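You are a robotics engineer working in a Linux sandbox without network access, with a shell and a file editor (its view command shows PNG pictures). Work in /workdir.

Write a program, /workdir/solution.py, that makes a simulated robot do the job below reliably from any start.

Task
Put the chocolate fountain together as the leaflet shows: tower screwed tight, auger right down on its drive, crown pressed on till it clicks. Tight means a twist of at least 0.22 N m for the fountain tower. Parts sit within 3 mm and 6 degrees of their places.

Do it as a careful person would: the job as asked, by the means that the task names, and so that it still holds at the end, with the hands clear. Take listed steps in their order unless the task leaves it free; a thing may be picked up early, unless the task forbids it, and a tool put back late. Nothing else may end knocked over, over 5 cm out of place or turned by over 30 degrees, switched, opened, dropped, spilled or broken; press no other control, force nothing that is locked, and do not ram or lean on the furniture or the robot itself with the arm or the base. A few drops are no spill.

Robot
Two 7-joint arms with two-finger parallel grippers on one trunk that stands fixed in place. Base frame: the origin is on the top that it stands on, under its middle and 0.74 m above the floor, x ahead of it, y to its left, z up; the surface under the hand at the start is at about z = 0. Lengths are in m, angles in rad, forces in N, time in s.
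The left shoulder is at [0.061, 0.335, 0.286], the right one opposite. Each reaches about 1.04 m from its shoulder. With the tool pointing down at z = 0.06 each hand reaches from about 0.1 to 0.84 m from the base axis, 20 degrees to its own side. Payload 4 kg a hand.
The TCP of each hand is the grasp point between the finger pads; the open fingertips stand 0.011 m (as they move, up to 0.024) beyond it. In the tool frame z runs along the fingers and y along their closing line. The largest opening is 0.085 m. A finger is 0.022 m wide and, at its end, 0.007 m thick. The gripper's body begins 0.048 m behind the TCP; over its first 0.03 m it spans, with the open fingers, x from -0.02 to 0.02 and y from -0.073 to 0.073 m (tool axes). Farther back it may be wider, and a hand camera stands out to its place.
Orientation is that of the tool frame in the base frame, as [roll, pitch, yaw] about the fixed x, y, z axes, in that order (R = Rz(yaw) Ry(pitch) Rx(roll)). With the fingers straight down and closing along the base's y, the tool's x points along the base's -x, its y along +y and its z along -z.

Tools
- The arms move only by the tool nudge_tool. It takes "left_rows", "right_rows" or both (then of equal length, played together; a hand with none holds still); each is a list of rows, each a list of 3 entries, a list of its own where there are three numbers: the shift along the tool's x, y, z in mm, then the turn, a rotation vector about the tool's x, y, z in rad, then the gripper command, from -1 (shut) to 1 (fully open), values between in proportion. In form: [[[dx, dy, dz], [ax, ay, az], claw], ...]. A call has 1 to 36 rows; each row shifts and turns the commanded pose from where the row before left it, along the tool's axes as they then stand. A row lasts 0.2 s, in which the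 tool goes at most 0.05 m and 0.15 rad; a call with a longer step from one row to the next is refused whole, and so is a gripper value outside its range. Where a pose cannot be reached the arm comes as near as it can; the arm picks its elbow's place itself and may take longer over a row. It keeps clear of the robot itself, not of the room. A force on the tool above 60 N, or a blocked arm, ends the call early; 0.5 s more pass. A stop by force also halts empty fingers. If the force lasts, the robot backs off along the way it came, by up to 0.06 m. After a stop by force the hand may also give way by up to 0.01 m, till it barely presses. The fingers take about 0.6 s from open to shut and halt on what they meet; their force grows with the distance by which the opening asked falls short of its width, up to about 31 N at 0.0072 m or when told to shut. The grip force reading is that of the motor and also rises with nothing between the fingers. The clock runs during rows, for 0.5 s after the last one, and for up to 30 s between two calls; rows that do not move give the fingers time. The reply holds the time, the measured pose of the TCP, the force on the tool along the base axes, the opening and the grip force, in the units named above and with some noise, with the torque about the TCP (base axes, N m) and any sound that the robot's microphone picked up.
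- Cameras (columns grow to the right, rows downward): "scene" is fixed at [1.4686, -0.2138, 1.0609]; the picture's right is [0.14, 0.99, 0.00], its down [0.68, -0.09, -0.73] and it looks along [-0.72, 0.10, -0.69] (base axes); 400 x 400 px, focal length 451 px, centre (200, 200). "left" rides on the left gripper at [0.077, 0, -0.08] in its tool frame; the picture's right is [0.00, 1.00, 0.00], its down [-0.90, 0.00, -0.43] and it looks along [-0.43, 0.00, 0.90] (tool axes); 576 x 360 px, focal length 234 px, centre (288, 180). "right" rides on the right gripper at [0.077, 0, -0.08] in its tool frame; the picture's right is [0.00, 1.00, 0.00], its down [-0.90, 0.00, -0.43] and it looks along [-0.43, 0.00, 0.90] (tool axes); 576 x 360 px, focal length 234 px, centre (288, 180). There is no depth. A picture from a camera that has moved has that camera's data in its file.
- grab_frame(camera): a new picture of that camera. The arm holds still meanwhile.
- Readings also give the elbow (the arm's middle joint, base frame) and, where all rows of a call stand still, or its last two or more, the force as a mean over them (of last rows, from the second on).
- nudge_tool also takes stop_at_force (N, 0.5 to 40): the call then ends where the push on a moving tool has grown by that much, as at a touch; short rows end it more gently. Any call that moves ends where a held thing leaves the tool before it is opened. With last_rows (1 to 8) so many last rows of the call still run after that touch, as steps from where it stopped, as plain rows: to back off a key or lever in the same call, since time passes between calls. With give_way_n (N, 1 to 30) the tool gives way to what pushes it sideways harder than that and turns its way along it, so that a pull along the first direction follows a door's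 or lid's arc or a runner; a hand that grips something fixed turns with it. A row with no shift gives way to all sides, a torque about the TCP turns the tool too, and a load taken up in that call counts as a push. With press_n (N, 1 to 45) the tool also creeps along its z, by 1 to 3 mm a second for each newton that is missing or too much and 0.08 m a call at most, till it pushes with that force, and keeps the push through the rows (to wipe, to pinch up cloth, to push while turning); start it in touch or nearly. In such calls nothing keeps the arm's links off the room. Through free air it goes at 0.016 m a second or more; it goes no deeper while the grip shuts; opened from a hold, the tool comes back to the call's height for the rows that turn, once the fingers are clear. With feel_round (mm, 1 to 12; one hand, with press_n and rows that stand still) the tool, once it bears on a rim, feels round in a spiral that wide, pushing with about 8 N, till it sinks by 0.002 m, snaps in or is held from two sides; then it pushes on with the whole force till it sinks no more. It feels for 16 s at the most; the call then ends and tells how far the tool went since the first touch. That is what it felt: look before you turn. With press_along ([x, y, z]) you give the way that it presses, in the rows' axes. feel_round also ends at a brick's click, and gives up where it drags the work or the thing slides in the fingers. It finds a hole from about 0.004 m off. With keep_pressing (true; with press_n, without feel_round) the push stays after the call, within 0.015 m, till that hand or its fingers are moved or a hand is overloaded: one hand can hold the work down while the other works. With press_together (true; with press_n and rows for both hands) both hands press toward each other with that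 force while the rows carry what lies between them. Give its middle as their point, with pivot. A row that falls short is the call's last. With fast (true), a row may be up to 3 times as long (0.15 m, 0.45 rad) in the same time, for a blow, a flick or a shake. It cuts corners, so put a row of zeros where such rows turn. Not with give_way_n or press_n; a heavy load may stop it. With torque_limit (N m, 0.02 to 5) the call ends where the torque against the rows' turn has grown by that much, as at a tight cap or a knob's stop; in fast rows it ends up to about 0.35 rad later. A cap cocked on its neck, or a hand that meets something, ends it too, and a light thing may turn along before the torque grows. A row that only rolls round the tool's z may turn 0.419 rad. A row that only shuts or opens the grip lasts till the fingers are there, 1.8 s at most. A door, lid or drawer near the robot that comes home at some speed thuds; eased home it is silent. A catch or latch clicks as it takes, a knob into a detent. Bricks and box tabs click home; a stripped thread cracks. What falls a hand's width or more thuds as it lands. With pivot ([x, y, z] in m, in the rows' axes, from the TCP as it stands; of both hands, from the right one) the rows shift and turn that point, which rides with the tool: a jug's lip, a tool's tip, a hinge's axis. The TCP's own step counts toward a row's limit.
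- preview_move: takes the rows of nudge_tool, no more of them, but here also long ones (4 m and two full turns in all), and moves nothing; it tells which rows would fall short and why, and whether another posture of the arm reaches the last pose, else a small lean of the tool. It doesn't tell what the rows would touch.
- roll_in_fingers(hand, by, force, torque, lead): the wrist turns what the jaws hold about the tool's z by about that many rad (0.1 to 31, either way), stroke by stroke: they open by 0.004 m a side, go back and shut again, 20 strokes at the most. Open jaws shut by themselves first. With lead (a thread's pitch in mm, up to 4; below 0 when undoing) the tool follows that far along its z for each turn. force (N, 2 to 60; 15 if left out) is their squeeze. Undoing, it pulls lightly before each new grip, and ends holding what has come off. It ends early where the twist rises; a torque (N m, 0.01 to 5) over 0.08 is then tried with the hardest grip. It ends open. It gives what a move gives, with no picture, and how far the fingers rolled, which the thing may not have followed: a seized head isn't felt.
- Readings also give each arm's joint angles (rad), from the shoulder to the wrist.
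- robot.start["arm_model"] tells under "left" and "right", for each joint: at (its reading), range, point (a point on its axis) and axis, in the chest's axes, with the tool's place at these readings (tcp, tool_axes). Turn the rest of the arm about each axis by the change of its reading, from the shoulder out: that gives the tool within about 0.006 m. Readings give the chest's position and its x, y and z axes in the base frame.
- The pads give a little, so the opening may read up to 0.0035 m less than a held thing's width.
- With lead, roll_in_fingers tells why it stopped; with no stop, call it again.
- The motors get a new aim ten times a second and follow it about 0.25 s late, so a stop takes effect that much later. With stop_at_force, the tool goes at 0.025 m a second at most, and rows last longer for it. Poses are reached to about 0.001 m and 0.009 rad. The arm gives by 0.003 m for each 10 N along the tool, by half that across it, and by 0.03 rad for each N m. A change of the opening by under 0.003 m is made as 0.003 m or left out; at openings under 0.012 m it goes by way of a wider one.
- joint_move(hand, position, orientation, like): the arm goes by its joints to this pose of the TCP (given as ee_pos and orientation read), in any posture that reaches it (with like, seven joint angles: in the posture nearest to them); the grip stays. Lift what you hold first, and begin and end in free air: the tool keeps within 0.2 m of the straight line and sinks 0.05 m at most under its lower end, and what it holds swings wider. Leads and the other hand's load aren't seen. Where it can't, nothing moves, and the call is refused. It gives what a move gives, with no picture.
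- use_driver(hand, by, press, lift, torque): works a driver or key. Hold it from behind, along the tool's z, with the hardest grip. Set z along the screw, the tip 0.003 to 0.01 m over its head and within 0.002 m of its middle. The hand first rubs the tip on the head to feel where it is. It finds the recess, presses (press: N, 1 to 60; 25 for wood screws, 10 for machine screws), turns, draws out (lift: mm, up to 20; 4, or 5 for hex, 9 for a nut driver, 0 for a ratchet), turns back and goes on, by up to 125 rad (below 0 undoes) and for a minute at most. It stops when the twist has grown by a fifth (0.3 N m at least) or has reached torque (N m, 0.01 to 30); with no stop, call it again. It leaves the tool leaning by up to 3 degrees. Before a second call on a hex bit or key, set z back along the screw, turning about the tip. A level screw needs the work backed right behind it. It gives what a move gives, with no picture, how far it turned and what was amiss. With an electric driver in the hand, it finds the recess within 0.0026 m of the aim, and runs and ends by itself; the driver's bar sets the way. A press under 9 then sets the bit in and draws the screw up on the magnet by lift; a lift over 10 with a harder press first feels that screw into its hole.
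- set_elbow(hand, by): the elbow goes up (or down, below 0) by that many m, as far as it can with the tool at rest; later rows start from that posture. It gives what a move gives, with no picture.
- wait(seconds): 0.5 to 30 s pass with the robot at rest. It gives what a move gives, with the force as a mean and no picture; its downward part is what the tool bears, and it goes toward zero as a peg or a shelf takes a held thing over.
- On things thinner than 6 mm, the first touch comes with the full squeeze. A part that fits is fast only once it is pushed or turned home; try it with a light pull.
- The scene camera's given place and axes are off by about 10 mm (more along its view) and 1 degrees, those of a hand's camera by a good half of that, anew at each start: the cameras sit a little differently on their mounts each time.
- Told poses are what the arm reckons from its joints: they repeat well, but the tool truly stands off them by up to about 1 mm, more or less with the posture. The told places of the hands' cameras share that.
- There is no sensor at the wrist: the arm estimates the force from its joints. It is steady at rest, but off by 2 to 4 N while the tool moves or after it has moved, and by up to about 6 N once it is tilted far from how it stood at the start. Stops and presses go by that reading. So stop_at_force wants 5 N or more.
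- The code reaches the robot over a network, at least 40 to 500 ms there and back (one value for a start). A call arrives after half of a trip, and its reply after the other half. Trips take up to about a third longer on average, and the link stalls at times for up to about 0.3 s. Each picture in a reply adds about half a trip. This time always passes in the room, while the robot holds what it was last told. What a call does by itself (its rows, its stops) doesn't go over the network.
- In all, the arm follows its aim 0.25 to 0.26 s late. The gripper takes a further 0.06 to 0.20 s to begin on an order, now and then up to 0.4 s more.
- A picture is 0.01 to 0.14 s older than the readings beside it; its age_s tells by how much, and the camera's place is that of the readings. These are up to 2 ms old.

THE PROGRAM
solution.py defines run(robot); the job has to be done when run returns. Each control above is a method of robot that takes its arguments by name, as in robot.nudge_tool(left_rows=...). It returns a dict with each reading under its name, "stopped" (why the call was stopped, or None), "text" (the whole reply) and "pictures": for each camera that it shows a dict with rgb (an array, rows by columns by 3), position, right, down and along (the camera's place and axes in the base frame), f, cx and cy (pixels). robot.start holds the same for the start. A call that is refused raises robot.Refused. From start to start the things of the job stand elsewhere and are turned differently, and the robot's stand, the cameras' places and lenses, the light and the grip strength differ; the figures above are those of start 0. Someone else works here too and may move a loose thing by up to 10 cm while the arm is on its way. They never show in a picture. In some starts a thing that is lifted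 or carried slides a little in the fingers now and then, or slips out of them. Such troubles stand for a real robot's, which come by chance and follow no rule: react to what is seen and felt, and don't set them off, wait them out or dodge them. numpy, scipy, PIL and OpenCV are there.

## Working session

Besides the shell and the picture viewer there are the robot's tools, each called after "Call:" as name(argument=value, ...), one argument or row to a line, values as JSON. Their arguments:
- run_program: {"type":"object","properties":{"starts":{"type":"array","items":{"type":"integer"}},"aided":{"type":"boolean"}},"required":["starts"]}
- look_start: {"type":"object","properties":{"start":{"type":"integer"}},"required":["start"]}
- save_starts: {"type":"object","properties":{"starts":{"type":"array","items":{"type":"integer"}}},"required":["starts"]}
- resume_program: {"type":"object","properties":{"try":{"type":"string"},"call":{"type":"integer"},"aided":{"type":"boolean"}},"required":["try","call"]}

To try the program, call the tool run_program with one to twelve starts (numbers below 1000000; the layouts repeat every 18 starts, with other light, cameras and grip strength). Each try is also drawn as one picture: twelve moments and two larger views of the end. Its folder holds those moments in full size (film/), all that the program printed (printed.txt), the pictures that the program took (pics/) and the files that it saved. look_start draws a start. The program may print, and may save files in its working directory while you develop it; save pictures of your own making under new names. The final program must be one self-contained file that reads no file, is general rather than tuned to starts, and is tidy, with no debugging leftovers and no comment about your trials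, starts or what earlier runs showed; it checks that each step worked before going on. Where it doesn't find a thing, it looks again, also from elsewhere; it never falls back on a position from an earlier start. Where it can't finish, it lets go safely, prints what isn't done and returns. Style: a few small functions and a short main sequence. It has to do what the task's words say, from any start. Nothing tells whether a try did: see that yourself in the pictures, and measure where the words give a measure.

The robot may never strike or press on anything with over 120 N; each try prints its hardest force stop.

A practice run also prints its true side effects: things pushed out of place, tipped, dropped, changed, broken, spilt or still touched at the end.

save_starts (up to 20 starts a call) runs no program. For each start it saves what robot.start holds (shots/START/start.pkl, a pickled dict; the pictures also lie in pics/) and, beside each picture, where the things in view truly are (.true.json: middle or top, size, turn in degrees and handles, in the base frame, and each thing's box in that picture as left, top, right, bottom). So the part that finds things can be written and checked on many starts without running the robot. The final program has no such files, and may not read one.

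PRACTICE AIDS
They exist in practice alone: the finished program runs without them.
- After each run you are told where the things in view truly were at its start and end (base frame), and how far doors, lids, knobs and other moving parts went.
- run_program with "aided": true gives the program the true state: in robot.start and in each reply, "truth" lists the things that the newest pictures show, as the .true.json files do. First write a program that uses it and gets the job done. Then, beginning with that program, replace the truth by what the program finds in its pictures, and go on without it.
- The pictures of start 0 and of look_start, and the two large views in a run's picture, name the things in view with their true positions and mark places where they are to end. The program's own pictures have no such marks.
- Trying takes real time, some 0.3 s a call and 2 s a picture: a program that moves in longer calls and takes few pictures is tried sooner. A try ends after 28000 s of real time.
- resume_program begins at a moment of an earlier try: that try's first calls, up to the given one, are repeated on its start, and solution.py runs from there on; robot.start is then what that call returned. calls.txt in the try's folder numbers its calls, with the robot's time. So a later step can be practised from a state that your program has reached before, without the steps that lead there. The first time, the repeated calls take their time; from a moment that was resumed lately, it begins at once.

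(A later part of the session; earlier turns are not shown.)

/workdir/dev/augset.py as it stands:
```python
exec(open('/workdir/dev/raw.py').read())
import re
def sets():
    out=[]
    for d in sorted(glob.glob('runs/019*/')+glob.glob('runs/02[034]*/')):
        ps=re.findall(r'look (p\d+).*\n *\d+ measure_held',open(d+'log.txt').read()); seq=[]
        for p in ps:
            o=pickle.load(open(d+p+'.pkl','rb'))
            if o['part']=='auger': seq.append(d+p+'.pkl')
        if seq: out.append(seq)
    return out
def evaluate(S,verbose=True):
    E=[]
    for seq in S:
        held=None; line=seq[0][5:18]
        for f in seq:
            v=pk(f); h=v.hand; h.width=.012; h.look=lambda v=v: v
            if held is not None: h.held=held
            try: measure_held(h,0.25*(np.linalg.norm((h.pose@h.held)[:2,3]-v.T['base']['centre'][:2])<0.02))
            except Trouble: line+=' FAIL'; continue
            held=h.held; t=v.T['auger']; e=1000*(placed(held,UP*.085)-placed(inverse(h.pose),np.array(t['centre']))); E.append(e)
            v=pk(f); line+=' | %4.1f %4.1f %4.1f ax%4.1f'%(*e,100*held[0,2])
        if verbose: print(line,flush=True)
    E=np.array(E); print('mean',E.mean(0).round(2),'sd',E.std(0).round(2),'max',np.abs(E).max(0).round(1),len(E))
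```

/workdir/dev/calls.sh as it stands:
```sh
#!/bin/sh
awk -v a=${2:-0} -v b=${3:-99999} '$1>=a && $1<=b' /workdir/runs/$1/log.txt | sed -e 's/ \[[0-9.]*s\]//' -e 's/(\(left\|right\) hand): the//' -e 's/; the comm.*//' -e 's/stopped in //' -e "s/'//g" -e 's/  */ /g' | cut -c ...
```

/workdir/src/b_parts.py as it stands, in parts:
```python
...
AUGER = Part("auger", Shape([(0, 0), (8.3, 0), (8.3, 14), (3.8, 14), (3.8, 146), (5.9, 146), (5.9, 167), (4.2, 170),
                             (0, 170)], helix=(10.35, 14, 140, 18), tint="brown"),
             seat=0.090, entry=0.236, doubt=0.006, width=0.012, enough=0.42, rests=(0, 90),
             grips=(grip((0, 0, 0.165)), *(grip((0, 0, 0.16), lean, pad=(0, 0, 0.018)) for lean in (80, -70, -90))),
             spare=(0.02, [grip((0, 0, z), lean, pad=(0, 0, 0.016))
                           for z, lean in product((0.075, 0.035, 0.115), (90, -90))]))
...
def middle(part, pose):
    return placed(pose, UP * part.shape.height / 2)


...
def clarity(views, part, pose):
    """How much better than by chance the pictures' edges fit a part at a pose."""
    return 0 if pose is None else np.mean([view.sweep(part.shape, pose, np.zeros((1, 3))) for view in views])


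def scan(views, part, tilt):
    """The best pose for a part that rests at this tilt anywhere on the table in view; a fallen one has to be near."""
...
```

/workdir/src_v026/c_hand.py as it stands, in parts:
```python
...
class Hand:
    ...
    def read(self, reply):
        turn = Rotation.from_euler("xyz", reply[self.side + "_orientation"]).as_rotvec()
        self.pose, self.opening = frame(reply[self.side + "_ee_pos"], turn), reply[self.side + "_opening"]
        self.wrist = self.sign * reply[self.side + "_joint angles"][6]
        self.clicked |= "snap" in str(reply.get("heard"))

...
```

```bash
cd /workdir; sh dev/calls.sh 028_start2007 400 900 150 | grep "scan\|study\|TROU\|look p" | awk '/look p/{p=$3; next} {print p, $0}'; echo; sh dev/calls.sh 028_start2003 320 450 170 | grep -v "look p\|scan" | cut -c1-150 | tail -32
```

```text
p183  440 TROUBLE in put the auger slipped out of the fingers
p198  458 scan small tier 0.44 (238.7,-6.2,8.0) t0.0 ERR(0.7,1.8,-0.5) tt0
p198  458 scan crown 0.19 (222.6,140.3,8.0) t0.0 ERR(1.6,1.3,0.0) tt0
p198  458 scan auger 0.18 (346.7,-55.2,18.3) t90.0 ERR(0.8,1.4,0.3) tt90
p204  495 scan small tier 0.38 (239.5,-6.5,8.0) t0.0 ERR(1.5,1.5,-0.5) tt0
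p204  495 scan crown 0.36 (223.1,140.1,8.0) t0.0 ERR(2.1,1.1,-0.0) tt0
p204  495 scan auger 0.24 (345.5,-53.1,18.3) t90.0 ERR(-0.1,1.3,0.3) tt90
p210  532 study auger (180.1,-84.6,18.3) t90.0 ERR(1.6,1.3,0.3) tt90 [0.25, 0.26, 0.33, 0.36]
p218  548 scan large tier 0.46 (394.0,145.1,4.9) t5.0 ERR(0.1,0.3,-2.7) tt7
p218  548 scan medium tier 0.42 (236.0,296.7,4.0) t6.5 ERR(0.5,-0.5,-0.6) tt5
p218  548 scan small tier 0.39 (237.7,-7.5,8.0) t0.0 ERR(-0.3,0.5,-0.5) tt0
p218  548 scan crown 0.38 (221.1,137.3,8.0) t0.0 ERR(0.1,-1.7,-0.0) tt0
p218  548 scan auger 0.35 (179.3,-86.3,18.3) t90.0 ERR(0.7,-0.3,0.3) tt90
p226  592 study auger (179.7,-86.2,18.3) t90.0 ERR(1.1,0.3,0.3) tt90 [0.22, 0.27, 0.18, 0.31]
p232  601 scan large tier 0.35 (394.0,146.2,6.8) t6.9 ERR(0.8,1.6,-0.8) tt7
p232  601 scan medium tier 0.41 (236.1,300.5,4.2) t4.5 ERR(1.2,2.8,-0.4) tt5
p232  601 scan small tier 0.42 (239.7,-6.3,8.0) t0.0 ERR(1.7,1.7,-0.5) tt0
p232  601 scan crown 0.40 (223.4,140.7,8.0) t0.0 ERR(2.4,1.7,-0.0) tt0
p232  601 scan auger 0.21 (180.7,-84.9,18.4) t90.0 ERR(1.8,2.7,0.4) tt90
p238  638 study auger (180.4,-84.2,18.3) t90.0 ERR(1.9,1.7,0.3) tt90 [0.24, 0.31, 0.14, 0.17]
p246  657 scan large tier 0.43 (394.7,145.4,4.5) t4.5 ERR(0.6,0.5,-3.0) tt7
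p246  657 scan medium tier 0.37 (234.3,297.5,5.6) t4.4 ERR(-1.1,-0.3,1.1) tt5
p246  657 scan small tier 0.37 (238.1,-8.3,8.0) t0.0 ERR(0.1,-0.3,-0.5) tt0
p246  657 scan crown 0.36 (220.2,138.2,8.0) t0.0 ERR(-0.8,-0.8,-0.0) tt0
p252  694 scan large tier 0.44 (391.5,145.8,1.0) t4.8 ERR(-2.3,0.8,-6.5) tt7
p252  694 scan medium tier 0.30 (236.2,298.1,8.0) t0.0 ERR(1.2,-0.9,3.5) tt5
p252  694 scan small tier 0.29 (237.7,-11.6,8.0) t0.0 ERR(-0.3,-3.6,-0.5) tt0
p252  694 scan crown 0.45 (223.7,138.5,8.0) t0.0 ERR(2.7,-0.5,-0.0) tt0
p258  731 scan large tier 0.40 (393.9,143.2,2.3) t6.1 ERR(0.6,-1.7,-5.4) tt7
p258  731 scan medium tier 0.40 (234.5,297.8,2.0) t4.0 ERR(0.0,-0.2,-2.5) tt5
p258  731 scan small tier 0.42 (238.6,-8.9,8.0) t0.0 ERR(0.6,-0.9,-0.5) tt0
p258  731 scan crown 0.35 (223.1,139.1,8.0) t0.0 ERR(2.1,0.1,-0.0) tt0
p258  731 scan auger 0.31 (179.2,-87.9,18.3) t90.0 ERR(0.6,-1.4,0.3) tt90
p266  774 study auger (179.7,-87.9,18.4) t90.0 ERR(1.0,-1.2,0.4) tt90 [0.17, 0.22, 0.31, 0.25]
p273  786 scan crown 0.21 (350.9,-343.5,8.0) t0.0 ERR(129.9,-482.5,0.0) tt0
p273  786 TROUBLE in install the auger is nowhere to be seen

 405 #188 preview r right hand would fall short: row 2 (row 2: joint 6 at its end (1 is at the shoulder); short by 0.036 m and 0.087 rad; another post
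 405 #189 preview l left hand would fall short: row 2, 3, 4 (row 2: joint 6 at its end (1 is at the shoulder); short by 0.365 m and 1.152 rad; no clea
 405 #190 preview l left hand would fall short: row 3 (row 3: the arm would meet the robots body; short by 0.03 m and 0.0 rad; another posture of the 
 405 #191 preview r right hand would fall short: row 2, 3, 4 (row 2: the arm would meet the robots body; short by 0.041 m and 0.122 rad; no clear post
 405 #192 preview l left hand would fall short: row 2, 3, 4 (row 2: the arm would meet the robots body; short by 0.046 m and 0.122 rad; no clear postu
 405 #193 preview l left hand would fall short: row 2, 3 (row 2: joint 6 at its end (1 is at the shoulder); short by 0.27 m and 0.908 rad; another pos
 405 #194 preview r right hand would fall short: row 2 (row 2: joint 6 at its end (1 is at the shoulder); short by 0.035 m and 0.087 rad; another post
 405 #195 preview r right hand would fall short: row 2, 3, 4 (row 2: the arm would meet the robots body; short by 0.135 m and 0.367 rad; another postu
 405 #196 preview r right hand would fall short: row 2, 3, 4 (row 2: the arm would meet the robots body; short by 0.132 m and 0.384 rad; no clear post
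 405 #197 preview l left hand would fall short: row 2, 3, 4 (row 2: joint 6 at its end (1 is at the shoulder); short by 0.377 m and 1.309 rad; another
 415 #199 r 26 (21.6,57.3,321.0) op85.1 q1=1.0 q7=-0.4 el0.69 
 416 #200 r 1 (21.9,57.1,321.5) op85.1 q1=1.0 q7=-0.4 el0.69 
 418 #202 r 3 (79.0,-4.6,320.0) op85.1 q1=0.8 q7=-0.1 el0.70 
 418 study auger (90.0,9.4,10.3) t90.0 ERR(-0.2,-0.7,0.3) tt90 [0.32, 0.32, 0.32, 0.14]
 418 TROUBLE in choose_grip no hand reaches the auger
 418 TROUBLE in take no hand reaches the auger
 423 #204 r 3 (79.0,-4.3,420.1) op85.1 q1=0.8 q7=-0.0 el0.71 
 426 #205 joint_move right [-0.291, 0.213, 0.059, 1.255, -0.016, 1.676, 0.031] 
 426 #206 preview l left hand would fall short: row 2, 3 (row 2: the arm would meet the robots body; short by 0.042 m and 0.122 rad; another posture o
 426 #207 preview r right hand would fall short: row 2 (row 2: joint 6 at its end (1 is at the shoulder); short by 0.029 m and 0.07 rad; another postu
 426 #208 preview l left hand would fall short: row 2, 3, 4 (row 2: joint 6 at its end (1 is at the shoulder); short by 0.367 m and 1.152 rad; no clea
 426 #209 preview l left hand would fall short: row 3 (row 3: the arm would meet the robots body; short by 0.034 m and 0.0 rad; another posture of the
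 426 #210 preview r right hand would fall short: row 2, 3, 4 (row 2: the arm would meet the robots body; short by 0.041 m and 0.122 rad; no clear post
 426 #211 preview l left hand would fall short: row 2, 3, 4 (row 2: the arm would meet the robots body; short by 0.048 m and 0.14 rad; no clear postur
 426 #212 preview l left hand would fall short: row 2, 3 (row 2: joint 6 at its end (1 is at the shoulder); short by 0.27 m and 0.908 rad; another pos
 426 #213 preview r right hand would fall short: row 2 (row 2: joint 6 at its end (1 is at the shoulder); short by 0.027 m and 0.07 rad; another postu
 426 #214 preview r right hand would fall short: row 2, 3, 4 (row 2: the arm would meet the robots body; short by 0.135 m and 0.367 rad; another postu
 426 #215 preview r right hand would fall short: row 2, 3, 4 (row 2: the arm would meet the robots body; short by 0.133 m and 0.401 rad; no clear post
 426 #216 preview l left hand would fall short: row 2, 3, 4 (row 2: joint 6 at its end (1 is at the shoulder); short by 0.379 m and 1.309 rad; another
 436 #218 r 25 (21.8,58.6,318.2) op85.1 q1=1.0 q7=-0.4 el0.69 
 437 #219 r 1 (22.2,58.2,318.4) op85.1 q1=1.0 q7=-0.4 el0.69 
 439 #221 r 3 (77.8,-5.3,319.9) op85.1 q1=0.7 q7=-0.1 el0.70 
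```

```bash
cd /workdir; sh dev/calls.sh 028_start2007 400 441 170 | grep -v "look p\|preview\|scan" | tail -12; echo; grep -h "study" runs/02[1-8]*/log.txt | sed -e 's/ \[[0-9.]*s\]//' -e "s/'//g" | awk '{ $1=""; print }' | sed -e 's/([^)]*) t/ t/' | sort | uniq | cut -c1-100 | head -60
cat > /tmp/t10.py <<'E'
exec(open('dev/augset.py').read())
import random,time; random.seed(1); P2=[]
for d in sorted(glob.glob('runs/02[048]*/')):
    for p,q in re.findall(r'look (p\d+).*\n.* 3 \(.*\n.*look (p\d+)',open(d+'log.txt').read()): P2.append((d,p,q))
random.shuffle(P2); t0=time.time(); out=[]
for d,p,q in P2[int(sys.argv[1])::2]:
    if time.time()-t0>420: break
    vs=[pk(d+q+'.pkl'),pk(d+p+'.pkl')]; t=vs[0].T.get('auger')
    pose=scan(vs,AUGER,90)
    if pose is None or (t and t['tilt']>60 and np.linalg.norm(middle(AUGER,pose)-t['centre'])<.03): continue
    out.append((round(float(clarity(vs,AUGER,pose)),2),mm(middle(AUGER,pose)[:2])))
print(len(out),sorted(out)[::-1][:6])
E
export OMP_NUM_THREADS=1; python /tmp/t10.py 0 > /tmp/o1 2>&1 & python /tmp/t10.py 1 > /tmp/o2 2>&1; wait; cat /tmp/o1 /tmp/o2
```

```text
 410 choose_grip auger (0.012, False) right lean 0 x-head 61
 412 #178 r 1 (440.0,-460.4,419.7) op34.0 q1=-0.3 q7=0.0 el0.70 
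 417 #179 r 18 (119.4,115.2,418.7) op34.0 q1=1.0 q7=-0.6 el0.67 
 425 #180 r 36 (118.8,115.4,238.4) op34.0 g0 q1=0.9 q7=-0.7 el0.65 F[-0.8, 2.2, -1.7] Tz0.03 {stop_at_force: 15} 
 425 close_look (117.6,117.7,8.0) t0.0 ERR(0.6,0.7,-0.0) tt0 0.64 0.64 0.52
 429 #182 r 1 (117.1,118.6,240.0) op34.0 g0 q1=0.9 q7=-0.7 el0.65 F[-0.1, 1.6, -0.9] Tz0.21 {stop_at_force: 15} 
 429 close_look (117.4,117.6,8.0) t0.0 ERR(0.4,0.6,-0.0) tt0 0.69 0.64 0.52
 434 #184 r 12 (117.8,116.5,184.1) op34.0 g0 q1=0.9 q7=-0.8 el0.64 F[-0.7, 1.1, 0.3] Tz0.10 {stop_at_force: 8} 
 436 #185 r 1 (117.9,116.4,184.5) op11.6 q1=0.9 q7=-0.8 el0.64 
 437 #186 r 2 (117.6,116.5,215.0) op11.6 q1=0.9 q7=-0.8 el0.65 rel[0, 0, 95] t0 z35 
 440 #188 r 12 (241.0,-96.8,215.1) op0.0 q1=0.2 q7=-0.2 el0.63 rel[113, 43, 159] t90 z4 STOP row 10 held thing left the tool
 440 TROUBLE in put the auger slipped out of the fingers

 study auger  t0.0 ERR(-0.8,-0.2,0.0) tt0 [0.43, 0.40, 0.42, 0.41]
 study auger  t0.0 ERR(0.3,1.4,-0.0) tt0 [0.38, 0.35, 0.37, 0.34]
 study auger  t0.0 ERR(0.4,1.3,-0.0) tt0 [0.33, 0.35, 0.32, 0.30]
 study auger  t90.0 ERR(-0.2,-0.6,0.3) tt90 [0.30, 0.35, 0.32, 0.28]
 study auger  t90.0 ERR(-0.2,-0.7,0.3) tt90 [0.32, 0.32, 0.32, 0.14]
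 study auger  t90.0 ERR(-0.3,-0.6,0.3) tt90 [0.31, 0.31, 0.34, 0.32]
 study auger  t90.0 ERR(-0.3,-0.7,0.3) tt90 [0.30, 0.39, 0.30, 0.31]
 study auger  t90.0 ERR(-0.5,-0.4,0.3) tt90 [0.28, 0.33, 0.36, 0.32]
 study auger  t90.0 ERR(-0.5,-0.5,0.3) tt90 [0.27, 0.33, 0.33, 0.34]
 study auger  t90.0 ERR(-0.6,-0.7,0.3) tt90 [0.34, 0.30, 0.33, 0.29]
 study auger  t90.0 ERR(0.5,0.2,-0.7) tt90 [0.32, 0.27, 0.33, 0.24]
 study auger  t90.0 ERR(1.0,-1.2,0.4) tt90 [0.17, 0.22, 0.31, 0.25]
 study auger  t90.0 ERR(1.1,0.3,0.3) tt90 [0.22, 0.27, 0.18, 0.31]
 study auger  t90.0 ERR(1.6,1.3,0.3) tt90 [0.25, 0.26, 0.33, 0.36]
 study auger  t90.0 ERR(1.9,1.7,0.3) tt90 [0.24, 0.31, 0.14, 0.17]
 study basin  t0.0 ERR(-0.1,0.7,-0.5) tt0 [0.45, 0.40, 0.45, 0.41]
 study crown  t0.0 ERR(0.6,0.4,-0.0) tt0 [0.38, 0.42, 0.43, 0.41]
 study crown  t0.0 ERR(1.0,-0.1,-0.0) tt0 [0.40, 0.42, 0.38, 0.43]
 study crown  t0.0 ERR(1.0,1.3,-0.0) tt0 [0.40, 0.42, 0.43, 0.37]
 study crown  t0.0 ERR(1.6,0.7,-0.0) tt0 [0.42, 0.41, 0.42, 0.41]
 study crown  t162.1 ERR(0.7,1.0,-1.0) tt162 [0.34, 0.22, 0.33, 0.45]
 study crown  t81.0 ERR(1.0,0.7,0.4) tt79 [0.50, 0.52, 0.48, 0.53]
 study crown  t81.0 ERR(1.2,0.6,0.4) tt79 [0.55, 0.59, 0.55, 0.55]
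 study large tier  t0.0 ERR(-0.8,-0.7,-0.5) tt0 [0.44, 0.46, 0.42, 0.49]
 study large tier  t163.0 ERR(-1.3,0.8,-2.8) tt162 [0.54, 0.54, 0.56, 0.51]
 study large tier  t170.9 ERR(-1.0,2.3,-1.5) tt171 [0.56, 0.51, 0.56, 0.54]
 study large tier  t179.1 ERR(-1.2,2.7,-3.1) tt180 [0.49, 0.48, 0.54, 0.51]
 study medium tier  t164.1 ERR(-1.0,1.3,-2.6) tt164 [0.48, 0.52, 0.51, 0.52]
 study medium tier  t177.0 ERR(-0.5,1.1,-2.5) tt180 [0.51, 0.51, 0.53, 0.49]
 study medium tier  t177.5 ERR(-0.1,1.5,-3.3) tt180 [0.50, 0.51, 0.53, 0.51]
 study medium tier  t6.8 ERR(-0.8,0.7,-0.0) tt6 [0.46, 0.44, 0.45, 0.45]
 study small tier  t0.0 ERR(-0.8,0.5,-0.5) tt0 [0.43, 0.48, 0.46, 0.48]
 study small tier  t0.0 ERR(-1.0,0.0,-0.5) tt0 [0.45, 0.49, 0.50, 0.50]
 study small tier  t0.0 ERR(-126.6,84.0,-9.5) tt124 [0.27, 0.17, 0.18, 0.25]
 study small tier  t0.0 ERR(-128.2,82.4,-9.5) tt124 [0.23, 0.20, 0.20, 0.19]
 study small tier  t0.0 ERR(0.2,-0.7,-0.5) tt0 [0.45, 0.46, 0.43, 0.48]
 study small tier  t124.0 ERR(0.9,-0.0,1.2) tt124 [0.36, 0.21, 0.36, 0.22]
 study small tier  t180.0 ERR(-0.7,-0.7,-0.5) tt180 [0.37, 0.45, 0.36, 0.48]
 study small tier  t180.0 ERR(147.4,-352.3,-9.5) tt124 [0.11, 0.17, 0.19, 0.13]
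 study tower  t0.0 ERR(-0.3,1.4,-0.0) tt0 [0.42, 0.52, 0.47, 0.60]
 study tower  t0.0 ERR(0.2,-0.0,-0.0) tt0 [0.35, 0.50, 0.38, 0.55]
 study tower  t0.0 ERR(0.4,-0.0,-0.0) tt0 [0.41, 0.49, 0.42, 0.56]
 study tower  t95.0 ERR(-0.3,-2.2,0.1) tt95 [0.40, 0.40, 0.36, 0.39]
 study tower  t95.0 ERR(-0.9,0.1,0.1) tt95 [0.39, 0.36, 0.42, 0.42]
13 [(0.13, '(146.1,190.9)'), (0.11, '(114.9,267.1)'), (0.08, '(507.3,-86.0)'), (0.08, '(475.6,-139.3)'), (0.08, '(415.4,-131.7)'), (0.07, '(503.0,-126.5)')]
12 [(0.12, '(109.3,157.4)'), (0.08, '(520.4,-317.2)'), (0.08, '(414.1,-280.4)'), (0.07, '(776.3,308.7)'), (0.07, '(517.6,-228.4)'), (0.07, '(510.4,-380.7)')]
```

```bash
cd /workdir; ls; cat dev/build.sh; wc -l src/*; cat src/d_bench.py
```

```text
dev
final_v025.py
pics
runs
shots
solution.py
src
src_v016
src_v019
src_v020
src_v024
src_v026
start0
v
#!/bin/sh
cd /workdir; cat src/[a-e]_*.py > solution.py; [ "$1" = final ] || cat dev/trace.py >> solution.py; [ -f dev/$1.py ] && cat dev/$1.py >> solution.py; python -c "import ast;ast.parse(open('solution.py').read())" && wc -l solution.py
  357 src/a_vision.py
  128 src/b_parts.py
  153 src/c_hand.py
  184 src/d_bench.py
  403 src/e_steps.py
 1225 total


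# ---------------------------------------------------------------- what is where

LOOKOUTS = [(0.42, -0.05), (0.22, 0.08), (0.68, -0.27), (0.3, 0.26), (0.28, -0.15), (0.5, 0.1), (0.12, 0.12)]
FAINT, LIKELY, CLEAR = 0.2, 0.26, 0.3       # grades of clarity
ROBOT_COLUMNS = [(0, 0, 0.025), (0.061, 0.335, 0.05), (0.061, -0.335, 0.05)]


class Bench:
    """The two hands, the fountain as far as it is built, and the loose parts as last seen."""

    def __init__(self, robot):
        self.robot, self.hands = robot, [Hand(robot, "right"), Hand(robot, "left")]
        self.axis, self.built, self.loose, self.hints = None, [], {}, {}
        self.origin = None      # where the part in hand came from

    def other(self, hand):
        return self.hands[hand is self.hands[0]]

    def seat(self, part, above=0):
        return self.axis @ frame(UP * (part.seat + above))

    def top(self):
        return max(0.101, *(part.seat + part.shape.height for part in self.built))

    def room(self, balls, poses, ignore=None):
        """The least distance between these balls, carried through the poses, and the things on the table."""
        points, radii = np.vstack([placed(pose, balls[:, :3]) for pose in poses]), np.tile(balls[:, 3], len(poses))
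        things = [(part, self.seat(part)) for part in self.built] + list(self.loose.items())
        gaps = [part.shape.gaps(placed(inverse(pose), points)) for part, pose in things if part is not ignore]
        gaps += [np.linalg.norm(points[:, :2] - column, axis=1) - radius for *column, radius in ROBOT_COLUMNS]
        return (np.array(gaps) - radii).min()

    def route(self, hand, goal):
        """Up, across and down: high over everything with an empty hand, no higher than needed with a load."""
        if distance(hand.pose, goal) < 0.02 and angle_between(hand.pose, goal) < 0.1:
            return [goal]
        lowest_way = max(hand.pose[2, 3], goal[2, 3], 0 if hand.part else TRAVEL_HEIGHT)
        for height in lowest_way + np.arange(0, 0.3, 0.03):
            path = [at_height(hand.pose, height), at_height(goal, height), goal]
            if self.room(hand.bulk(), [between(*path[:2], share) for share in np.linspace(0, 1, 14)]) > 0.015:
                return path
        return [at_height(hand.pose, lowest_way + 0.1), at_height(goal, lowest_way + 0.1), goal]

    def approach(self, hand, goal):
        """Follows the route, and feels its way down the last stretch."""
        *way, _ = self.route(hand, goal)
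        if way:
            hand.go(*way)
        if hand.creep(goal, 15):
            raise Trouble(f"something is in the {hand.side} hand's way")

    def first_in_reach(self, options, what):
        """Of (cost, hand, poses to pass), the cheapest that the arm can do; the other hand makes way."""
        for _, hand, poses in sorted(options, key=lambda option: option[0])[:60]:
            self.other(hand).park()
            if hand.reaches(*self.route(hand, poses[0]), *poses[1:]):
                return hand, poses
        raise Trouble(f"no hand reaches {what}")

    def overlook(self, spot, hands=None):
        """Two pictures from high above a spot, a hand's width apart."""
        options = [(hand.strain(pose) + (np.linalg.norm(aside) / 0.06) ** 2, hand, [pose @ frame(step), pose])
                   for hand in hands or self.hands for aside in square(0.12, 0.06)
                   for pose in [hand.pointing_down(aside + [spot[0], spot[1], TRAVEL_HEIGHT])]
                   for step in [(0.06, 0.06 * hand.sign, 0)]]
        hand, poses = self.first_in_reach(options, "a place to look from")
        hand.go(*self.route(hand, poses[0]))
        hand.fingers(0.085)
        first = hand.look()
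        hand.go(poses[1])
        return [hand.look(), first]

    def survey(self, views):
        """Notes the untouched parts that the pictures clearly show, and blanks out all known parts in them."""
        for part in (BASE, BASIN, *TIERS, TOWER, AUGER, CROWN):
            if part not in self.built and part not in self.hints:
                pose = scan(views, part, 0)
                if clarity(views, part, pose) > CLEAR:
                    self.loose[part] = pose
            pose = self.seat(part) if part in self.built else self.loose.get(part)
            for view in views if pose is not None else []:
                view.blank(placed(pose, part.shape.hull))

    def lose(self, part, near):
        self.loose.pop(part, None)
        self.hints[part] = near[:2]

    def confirm(self, part, views, pose):
        """Notes a doubtful find if new pictures from above it show the part too."""
        if clarity(views, part, pose) > FAINT:
            closer = self.overlook(middle(part, pose))
            pose = study(closer + views, part, middle(part, pose))
            if clarity(closer, part, pose) > LIKELY and clarity(views, part, pose) > FAINT:
                self.loose[part] = pose

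    def find(self, part):
        """Finds a loose part: looks where it was last, then all over the table, for any way that it can rest."""
        spots = LOOKOUTS[1:] + LOOKOUTS[:1]
        if part in self.hints:
            spots = sorted([self.hints[part], *spots], key=lambda spot: np.linalg.norm(spot - self.hints[part]))
        while spots and part not in self.loose:
            with suppress(Trouble):
                views = self.overlook(spots.pop(0))
                self.survey(views)
                for tilt in part.rests:
                    if part not in self.loose:
                        self.confirm(part, views, scan(views, part, tilt))
        if part not in self.loose:
            raise Trouble(f"the {part.name} is nowhere to be seen")

    def find_base(self, hand):
        for spot in ([] if self.axis is None else [self.axis[:2, 3]]) + LOOKOUTS:
            support, pose = spot_base(self.overlook(spot, [hand])[0], [0.4, 0], 0.42)
            if support > BASE.enough:
                self.axis, self.built = frame(pose[:3, 3] * [1, 1, 0]), [BASE]
                return
        raise Trouble("the base is nowhere to be seen")

    def track_fountain(self, view):
        """Measures the fountain's axis anew and tells how far it has moved."""
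        shape, spread = Shape(*loops_in_place(self.built)), [0.003, 0.003, 0.001, 0.003, 0.003, 1e-6]
        support, pose = search([view], shape, [self.axis], square(0.012, 0.002), spread)
        if support < 0.3:
            poses = [shifted(self.axis, spot) for spot in square(0.15, 0.05)]
            support, pose = search([view], shape, poses, square(0.026, 0.002), spread)
        if support < 0.3:
            raise Trouble("the fountain is not where it was")
        if BASIN in self.built:
            core = BOSS if TOWER not in self.built else Shape(*loops_in_place(self.built[2:]))
            support, exact = refine([view], core, pose, [0.001, 0.001, 0.0005, 0.002, 0.002, 1e-6])
            pose = exact if support > 0.35 else pose
        old, self.axis = self.axis, frame(placed(pose, UP * (self.top() - 0.03)) * [1, 1, 0])
        return distance(old, self.axis)


def spot_base(view, near, reach):
    """The base in the picture of a camera whose mount is only roughly known."""
    poses = [frame(spot + [*near, 0]) for spot in square(reach, 0.06)]
    shifts = grid(span(0.03, 0.003), span(0.03, 0.003), span(0.02, 0.008))
    return search([view], BASE.shape, poses, shifts, [0.005] * 3 + [0.02] * 3, keep=3)


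def fit_mount(hand, views, sightings):
    """The camera mount and the place of the base that agree with all the views."""
    def scene(x):
        mount, base = inverse(frame(x[:3], x[3:6])), frame([*(sightings[0][:2, 3] + x[6:]), 0])
        return [(view, BASE.shape, mount @ inverse(view.told) @ base) for view in views]

    def misses(x):
        wanted = [placed(inverse(view.camera) @ pose, 0.07 * UP) for view, pose in zip(views, sightings)]
        errors = np.array([placed(seen, 0.07 * UP) for *_, seen in scene(x * spread)]) - wanted
        return np.r_[errors.ravel() / 0.0007, x]

    spread = np.array([0.006, 0.006, 0.01, 0.01, 0.01, 0.01, 0.02, 0.02])
    x = least_squares(misses, np.zeros(8)).x * spread
    x += fit(lambda more: scene(x + more), spread)
    hand.mount = frame(x[:3], x[3:6])
    return frame([*(sightings[0][:2, 3] + x[6:]), 0])


def calibrate(bench, hand):
    """Finds how a hand's camera sits on its mount, from pictures of the base taken from several sides."""
    stations = [((0, 0, 0.21), 0), ((-0.05, 0.05, 0.21), 1.2), ((0.05, 0.06, 0.21), -1.2),
                ((-0.06, 0.1, 0.36), -0.5), ((0.05, -0.08, 0.34), 0.7), ((-0.07, -0.02, 0.22), 0)]
    for _ in range(4):
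        bench.find_base(hand)
        views, sightings = [], []
        for offset, turn in stations:
            pose = hand.pointing_down(bench.axis[:3, 3] + offset, turn)
            if hand.reaches(pose):
                hand.go(pose)
                view = hand.look()
                support, seen = spot_base(view, bench.axis[:2, 3], 0)
                if support < BASE.enough:
                    break
                views.append(view)
                sightings.append(seen)
        if len(views) >= 4:
            bench.axis = fit_mount(hand, views, sightings)
            if min(view.support(BASE.shape, bench.axis) for view in views) > 0.4:
                return
    raise Trouble(f"the {hand.side} camera could not be calibrated")
```

```bash
cd /workdir; cat src/e_steps.py
```

```text
# ---------------------------------------------------------------- taking and putting

SPINS = np.arange(24) * np.pi / 12
MEETING_PLACE = (0.45, 0.15, 0.38)


def lean_of(tool):
    return 180 - tilt_of(tool)


def looks_down(tool):
    return tool[2, :3] @ [-0.43, 0, 0.9] < -0.3


def before(tool):
    """Where the hand waits before it moves in on a grip."""
    return shifted(tool @ frame(-0.02 * UP), 0.035 * UP)


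def crowding(room):
    return max(0, 0.03 - room) / 0.008 + 20 * (room < 0.002)


def landings(bench, hand, part, held):
    """The ways round in which a hand can set a part on the fountain: (cost, pose above it, pose at the seat)."""
    balls = hand_balls(part.width + 0.018)
    poses = [bench.seat(part) @ frame(turn=UP * spin) @ inverse(held) for spin in SPINS]
    return [(hand.strain(pose) + crowding(bench.room(balls, [pose], ignore=part)),
             shifted(pose, UP * (bench.top() + 0.02 - part.seat)), pose) for pose in poses]


def ranked(ways, start):
    """The landings for a hand that comes from a pose, best first."""
    return sorted([(cost + 0.6 * angle_between(start, hover) ** 2, hover, seated) for cost, hover, seated in ways],
                  key=lambda way: way[0])


def best_grip(bench, part, pose, width, grips):
    """The hand and the tool pose that take a part, and bring it to its seat, with the most room and least strain."""
    level, balls, options = np.arctan2(pose[2, 1], pose[2, 0]), hand_balls(width + 0.02), []
    for hand, grip_pose in product(bench.hands, grips):
        ways = landings(bench, hand, part, inverse(grip_pose)) if grips is part.grips else []
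        for spin in level + SPINS:
            tool = pose @ frame(turn=UP * spin) @ grip_pose
            floor = (placed(tool, balls[:, :3])[:, 2] - balls[:, 3]).min() - lowest(part, pose)
            room = bench.room(balls, [tool, before(tool), shifted(before(tool), 0.05 * UP)], ignore=part)
            if lean_of(tool) < 78 and floor > -0.003 and room > 0.002:
                outward = unit(tool[:2, 3] - pose[:2, 3]) @ unit(pose[:2, 3] - bench.axis[:2, 3]) * (part is BASIN)
                cost = hand.strain(tool) + crowding(room) + 4 * outward + 8 * (grip_pose is not grips[0])
                onward = [(later, [at_height(tool, hover[2, 3]), hover, seated])
                          for later, hover, seated in ranked(ways, tool)[:4:3]] or [(0, [])]
                options += [(cost + later, hand, [before(tool), tool, *path]) for later, path in onward]
    hand, poses = bench.first_in_reach(options, f"the {part.name}")
    return hand, poses[1]


def choose_grip(bench, part, pose):
    """The hand, the tool pose and the width for a grip, and whether it is a spare grip."""
    with suppress(Trouble):
        return *best_grip(bench, part, pose, part.width, part.grips), part.width, False
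    return *best_grip(bench, part, pose, *part.spare), part.spare[0], True


def close_look(hand, part, pose):
    """The exact pose of a part that is expected at a pose, or None."""
    views, pivot = [hand.look()], pose @ frame(UP * part.shape.height / 2)
    poses = [pivot @ frame(turn=turn) @ inverse(pivot) @ pose for turn in square(0.08, 0.08)]
    shifts = grid(span(0.016, 0.002), span(0.016, 0.002), span(0.006, 0.003))
    support, seen = settled(views, part, *search(views, part.shape, poses, shifts, [0.002] * 3 + [0.04] * 3))
    return seen if support > 0.72 * part.enough else None


def take(bench, part):
    """Goes to a loose part, makes sure that it lies still, grips it and lifts it a little."""
    pose = bench.loose[part]
    hand, tool, width, spare = choose_grip(bench, part, pose)
    hand.fingers(max(width + 0.02, 0.034))
    for _ in range(4):
        bench.approach(hand, before(tool))
        seen = close_look(hand, part, pose)
        if seen is None:
            break
        tool, last = swing(pose, seen) @ tool, tool
        pose = bench.loose[part] = seen
        if distance(tool, last) < 0.002:
            hand.creep(tool, 8)
            hand.grasp(part, pose, width)
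            bench.origin = bench.loose.pop(part)
            hand.go(shifted(hand.pose, 0.03 * UP))
            return hand_over(bench, hand) if spare else hand
    raise Trouble(f"the {part.name} is not where it was seen")


def measure_held(hand, margin=0):
    """Measures how the part sits in the fingers, and returns the picture with the part blanked out.

    The pose known so far stays unless the new one fits better by the margin.
    """
    view, shape = hand.look(), hand.part.shape
    expected, pivot = hand.pose @ hand.held, hand.pose @ frame(0.012 * UP)
    turns = grid([0], span(0.4, min(0.05, 0.003 / shape.height)), span(0.15, 0.05) if hand.width < 0.01 else [0])
    poses = [pivot @ frame(turn=turn) @ inverse(pivot) @ expected for turn in turns]
    shifts = grid(span(0.009, 0.0015), span(0.0015, 0.0015), span(0.015, 0.0015)) @ hand.pose[:3, :3].T
    spread = [0.002, 0.0007, 0.0002 if shape.helix else 0.002, 0.02, 0.04, 0.04]
    unmoved = search([view], shape, [expected], np.zeros((1, 3)), spread, pivot, keep=3, spins=12)
    best = search([view], shape, poses, shifts, spread, pivot)
    support, pose = best if best[0] > unmoved[0] + 0.03 else unmoved
    if support < 0.65 * hand.part.enough:
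        raise Trouble(f"the {hand.part.name} does not sit right in the fingers")
    if support > view.support(shape, expected) + margin:
        hand.held = inverse(hand.pose) @ pose
    view.blank(placed(pose, shape.hull))
    return view


def meetings(bench, giver, taker):
    """The poses in which one hand can offer its part and the other can take it, best first."""
    mine, theirs = hand_balls(giver.width + 0.02), hand_balls(giver.part.width + 0.02)
    grips = [giver.held @ frame(turn=UP * spin) @ giver.part.grips[0] for spin in SPINS]
    rooms = [(cdist(mine[:, :3], placed(pose, theirs[:, :3])) - mine[:, 3:] - theirs[:, 3]).min() for pose in grips]
    offers = [frame(MEETING_PLACE, turn) for turn in Rotation.random(3000, 0).as_rotvec()]
    ways = [(giver.strain(offer) + taker.strain(offer @ pose) + crowding(room), offer, offer @ pose)
            for offer in sorted(offers, key=giver.strain)[:600]
            for pose, room in zip(grips, rooms) if room > min(0.03, 0.7 * max(rooms))]
    return [(offer, tool) for _, offer, tool in sorted(ways, key=lambda way: way[0])[:30]
            if min(bench.room(giver.bulk(), [offer]), bench.room(theirs, [tool, tool @ frame(-0.08 * UP)])) > 0.02]


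def hand_over(bench, giver):
    """Passes a fallen part to the other hand, which takes it by its usual grip; returns that hand."""
    part, taker, back = giver.part, bench.other(giver), frame(-0.08 * UP)
    measure_held(giver)
    for offer, tool in meetings(bench, giver, taker):
        if giver.reaches(*bench.route(giver, offer)) and taker.reaches(tool @ back, tool):
            expected = offer @ giver.held
            giver.go(*bench.route(giver, offer))
            measure_held(giver)
            tool = swing(expected, giver.pose @ giver.held) @ tool
            taker.fingers(part.width + 0.02)
            taker.go(tool @ back)
            taker.creep(tool, 8)
            taker.grasp(part, giver.pose @ giver.held, part.width)
            bench.origin = frame(middle(part, bench.origin) * [1, 1, 0])
            let_go(giver)
            giver.back_off()
            return taker
    raise Trouble(f"the hands can't meet to pass the {part.name} on")


def viewpoint(bench, hand, hover):
    """A pose from which the camera sees the fountain beside the load; turned like `hover` if that looks down."""
    turned = hover if looks_down(hover) else hand.pose
    camera, side = turned[:3, :3] @ [0.077, 0, -0.08], middle(hand.part, hand.held)[1]
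    poses = []
    for way in [-np.sign(side)] if abs(side) > 0.04 else [-1, 1]:
        for depth in np.arange(0.18, 0.45, 0.02):
            place = bench.axis[:3, 3] + UP * (bench.top() - 0.04) - turned[:3, :3] @ [-0.25, 0.55 * way, 1] * depth
            pose = shifted(turned, place - camera - turned[:3, 3])
            if lowest(hand.part, pose @ hand.held) > 0.12 and bench.room(hand.bulk(), [pose]) > 0.025:
                break
        poses.append(pose)
    return min(poses, key=lambda pose: distance(pose, hand.pose))


def aimed(bench, hand, tool, height):
    """The pose nearest to `tool` with the held part upright on the fountain's axis and its foot at a height."""
    return swing(tool @ hand.held, at_height(bench.axis, height)) @ tool


def centred(bench, hand, height):
    """The hand's pose, shifted so that the held part's foot is on the fountain's axis at a height."""
    return shifted(hand.pose, (at_height(bench.axis, height) - hand.pose @ hand.held)[:3, 3])


def carry(bench, hand, part):
    """Brings the held part over the fountain, whose place it measures on the way."""
    for _ in range(5):
        options = [(cost, hand, [viewpoint(bench, hand, hover), hover, seated])
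                   for cost, hover, seated in ranked(landings(bench, hand, part, hand.held), hand.pose)[:12]]
        _, (lookout, hover, _) = bench.first_in_reach(options, f"the place of the {part.name}")
        hand.go(*bench.route(hand, lookout))
        if bench.track_fountain(measure_held(hand)) < 0.003:
            hand.go(*bench.route(hand, aimed(bench, hand, hover, bench.top() + 0.02)))
            measure_held(hand, margin=0.25 * (part is AUGER))       # its foot blends with the bore behind it
            hand.go(aimed(bench, hand, hand.pose, bench.top() + 0.015))
            return
    raise Trouble("the fountain does not stand still")


def foot_height(hand):
    return (hand.pose @ hand.held)[2, 3]


def lower(bench, hand, part):
    """Lowers the held part down the axis, feeling for the way where it catches; tells whether it got down."""
    rest = part.seat + part.proud
    if not hand.creep(centred(bench, hand, part.entry + 0.005), 6):
        hand.creep(centred(bench, hand, rest - 0.003), 6)
    for _ in range(2):
        if foot_height(hand) > rest + 0.0025:
            hand.press(8, feel_round=4)
    return foot_height(hand) < rest + 0.0025


def thread_in(bench, hand, part):
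    """Lowers the auger into the tower. Dragged over the rim it would tilt, so it is lifted between tries there."""
    for aside in [0 * UP, *(0.003 * spokes(np.pi / 3 * np.array([0, 2, 4, 1, 3, 5])))]:
        hand.go(shifted(centred(bench, hand, part.entry + 0.015), aside))
        hand.creep(shifted(centred(bench, hand, part.seat - 0.01), aside), 6)
        if foot_height(hand) < part.entry - 0.04:
            if foot_height(hand) > part.seat + 0.008:
                hand.press(8, feel_round=4)
            return foot_height(hand) < part.seat + 0.04
    return False


def let_go(hand):
    hand.fingers(max(hand.opening + 0.018, 0.034))
    hand.back_off()


def put(bench, hand, part):
    for _ in range(3):
        carry(bench, hand, part)
        if (thread_in if part is AUGER else lower)(bench, hand, part):
            let_go(hand)
            bench.lose(part, bench.axis[:3, 3])
            return
        hand.creep(shifted(hand.pose, UP * (bench.top() + 0.02 - foot_height(hand))), 15)
    raise Trouble(f"the {part.name} does not go down")


def put_back(bench, hand):
    """Brings the held part down where it was taken from or, if it can't get there, right below the hand."""
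    part = hand.part
    with suppress(Trouble):
        hand.go(*bench.route(hand, shifted(swing(hand.pose @ hand.held, bench.origin) @ hand.pose, 0.03 * UP)))
    with suppress(Trouble):
        hand.creep(shifted(hand.pose, -UP * (lowest(part, hand.pose @ hand.held) + 0.005)))
    bench.lose(part, middle(part, hand.pose @ hand.held))


def on_fountain(bench, view, part):
    """The pose of a part on the fountain, or None if the picture does not show it there."""
    if part is not BASIN:
        bench.track_fountain(view)
    seat, shape = bench.seat(part), AUGER_TOP if part is AUGER else part.shape
    shifts = grid(span(0.0015, 0.0015), span(0.0015, 0.0015), np.arange(-0.002, 0.05, 0.002))
    support, pose = search([view], shape, [seat], shifts, [0.0003, 0.0003, 0.003, 1e-4, 1e-4, 1e-4])
    if shape.height < 0.1:
        poses = [seat @ frame(turn=turn) for turn in square(0.24, 0.12)]
        shifts = grid(span(0.01, 0.002), span(0.01, 0.002), np.arange(0, 0.05, 0.002))
        askew = search([view], shape, poses, shifts, [0.002] * 3 + [0.04] * 3)
        support, pose = askew if askew[0] > support + 0.12 else (support, pose)
    return pose if support > 0.3 else None


def inspect(bench, part):
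    """Looks for a part on the fountain: with a hand that is close by and looks down, and then from above."""
    looks = [hand.look for hand in bench.hands if distance(hand.pose, bench.seat(part)) < 0.3 and looks_down(hand.pose)]
    for look in [*looks, lambda: bench.overlook(bench.axis[:2, 3])[0]]:
        with suppress(Trouble):
            pose = on_fountain(bench, look(), part)
            if pose is not None:
                return pose
    return None


def sits(part, pose):
    return pose[2, 3] < part.seat + part.doubt and tilt_of(pose) < 5


# ---------------------------------------------------------------- driving parts home

def from_above(bench, height, opening):
    """Brings a hand, fingers down, over the fountain's axis, and returns it with its pose at that height."""
    options = [(hand.strain(pose), hand, [shifted(pose, 0.05 * UP), pose]) for hand in bench.hands
               for pose in [hand.pointing_down(bench.axis[:3, 3] + UP * height)]]
    hand, (above, _) = bench.first_in_reach(options, "the fountain's top")
    hand.go(*bench.route(hand, above))
    hand.fingers(opening)
    bench.track_fountain(hand.look())
    return hand, hand.pointing_down(bench.axis[:3, 3] + UP * height)


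def twist(hand, angle):
    """Grips the tower, turns it on and lets go; tells whether a twist well over the one asked for ended the turn."""
    hand.fingers(0)
    stop = hand.spin(angle, step=angle / 35, press_n=6, torque_limit=1.6 * TIGHT)
    hand.fingers(0.058)
    return "torque" in str(stop)


def tighten(hand, tool):
    """A slow turn with the fingers on the tower's thicker step, where they hold a greater twist."""
    hand.spin(-0.4 - hand.wrist)
    hand.creep(swing(hand.pose, at_height(tool, 0.211)) @ hand.pose)
    hand.spin(0.1)      # takes up the friction of the joints, which would else count as twist
    tight = twist(hand, 0.53)
    hand.back_off(0.04)
    return tight


def screw_tight(bench, pose):
    """Turns the tower stroke by stroke until it resists, then slowly up to its twist."""
    hand, tool = from_above(bench, 0.243, 0.058)
    tool[:2, 3], turns_left, tight = middle(TOWER, pose)[:2], (pose[2, 3] - TOWER.seat) / TOWER_PITCH, False
    while not tight and turns_left > -2:
        angle = 4.2 if turns_left > 1 else 2.4
        hand.spin(-angle / 2 - hand.wrist)
        hand.creep(swing(hand.pose, tool) @ hand.pose)
        turns_left -= angle / (2 * np.pi)
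        tight = (twist(hand, angle) or turns_left < -1.3) and tighten(hand, tool)
    hand.back_off()
    hand.spin(-hand.wrist)
    return tight


def turn_in(bench, pose):
    """Turns the auger under a light push, so that it drops over its drive."""
    hand, tool = from_above(bench, pose[2, 3] + AUGER.shape.height + 0.008, 0.034)
    hand.creep(tool)
    hand.close_on(AUGER, AUGER.width)
    hand.spin(1.3, step=0.1, press_n=5)
    let_go(hand)
    return True


def press_on(bench, pose):
    """Presses on the crown's rim with both fingertips, harder and harder until it clicks."""
    hand, tool = from_above(bench, pose[2, 3] + CROWN.shape.height + fingertip(0.039) + 0.005, 0.039)
    hand.creep(tool)
    hand.creep(shifted(tool, -0.012 * UP), 5)
    for force in (10, 16, 24, 32):
        if not any(each.clicked for each in bench.hands):
            hand.press(force, rows=6)
    hand.back_off(0.05)
    return any(each.clicked for each in bench.hands)


DRIVE_HOME = {TOWER: screw_tight, AUGER: turn_in, CROWN: press_on}


# ---------------------------------------------------------------- the job

def withdraw(bench):
    """Frees the hands and takes them out of the way."""
    for hand in bench.hands:
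        with suppress(Trouble, bench.robot.Refused):
            if hand.part:
                put_back(bench, hand)
            if hand.claw == -1:
                let_go(hand)
        with suppress(Trouble, bench.robot.Refused):
            hand.park()


def attempt(bench, part, pose):
    """Fetches a loose part, or drives home one that is on the fountain at a pose; tells whether it should be fast."""
    try:
        if pose is not None:
            return DRIVE_HOME[part](bench, pose)
        put(bench, take(bench, part), part)
    except (Trouble, bench.robot.Refused) as trouble:
        print(trouble)
        if pose is None:
            busy = max(bench.hands, key=lambda hand: distance(hand.pose, hand.home))
            bench.lose(part, middle(part, bench.loose[part]) if part in bench.loose else busy.pose[:3, 3])
        withdraw(bench)
    return part not in (TOWER, CROWN)


def install(bench, part):
    """Puts a part on the fountain, drives it home if it needs that, and checks that it sits."""
    pose = None
    for _ in range(8):
        if pose is None:
            bench.find(part)
        fast = attempt(bench, part, pose)
        pose = inspect(bench, part) if np.linalg.norm(bench.hints[part] - bench.axis[:2, 3]) < 0.12 else None
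        if pose is not None and fast and sits(part, pose):
            bench.built.append(part)
            return
        if pose is not None and (part not in DRIVE_HOME or tilt_of(pose) > 12):
            bench.loose[part], pose = pose, None
    raise Trouble(f"the {part.name} could not be put in its place")


def run(robot):
    bench = Bench(robot)
    try:
        for hand in bench.hands:
            hand.go_home()
        for hand in reversed(bench.hands):
            calibrate(bench, hand)
        for part in STEPS:
            install(bench, part)
        print("The fountain is put together.")
    except (Trouble, robot.Refused) as trouble:
        print(f"Stopped: {trouble}. Not done:", ", ".join(part.name for part in STEPS if part not in bench.built))
    withdraw(bench)
```

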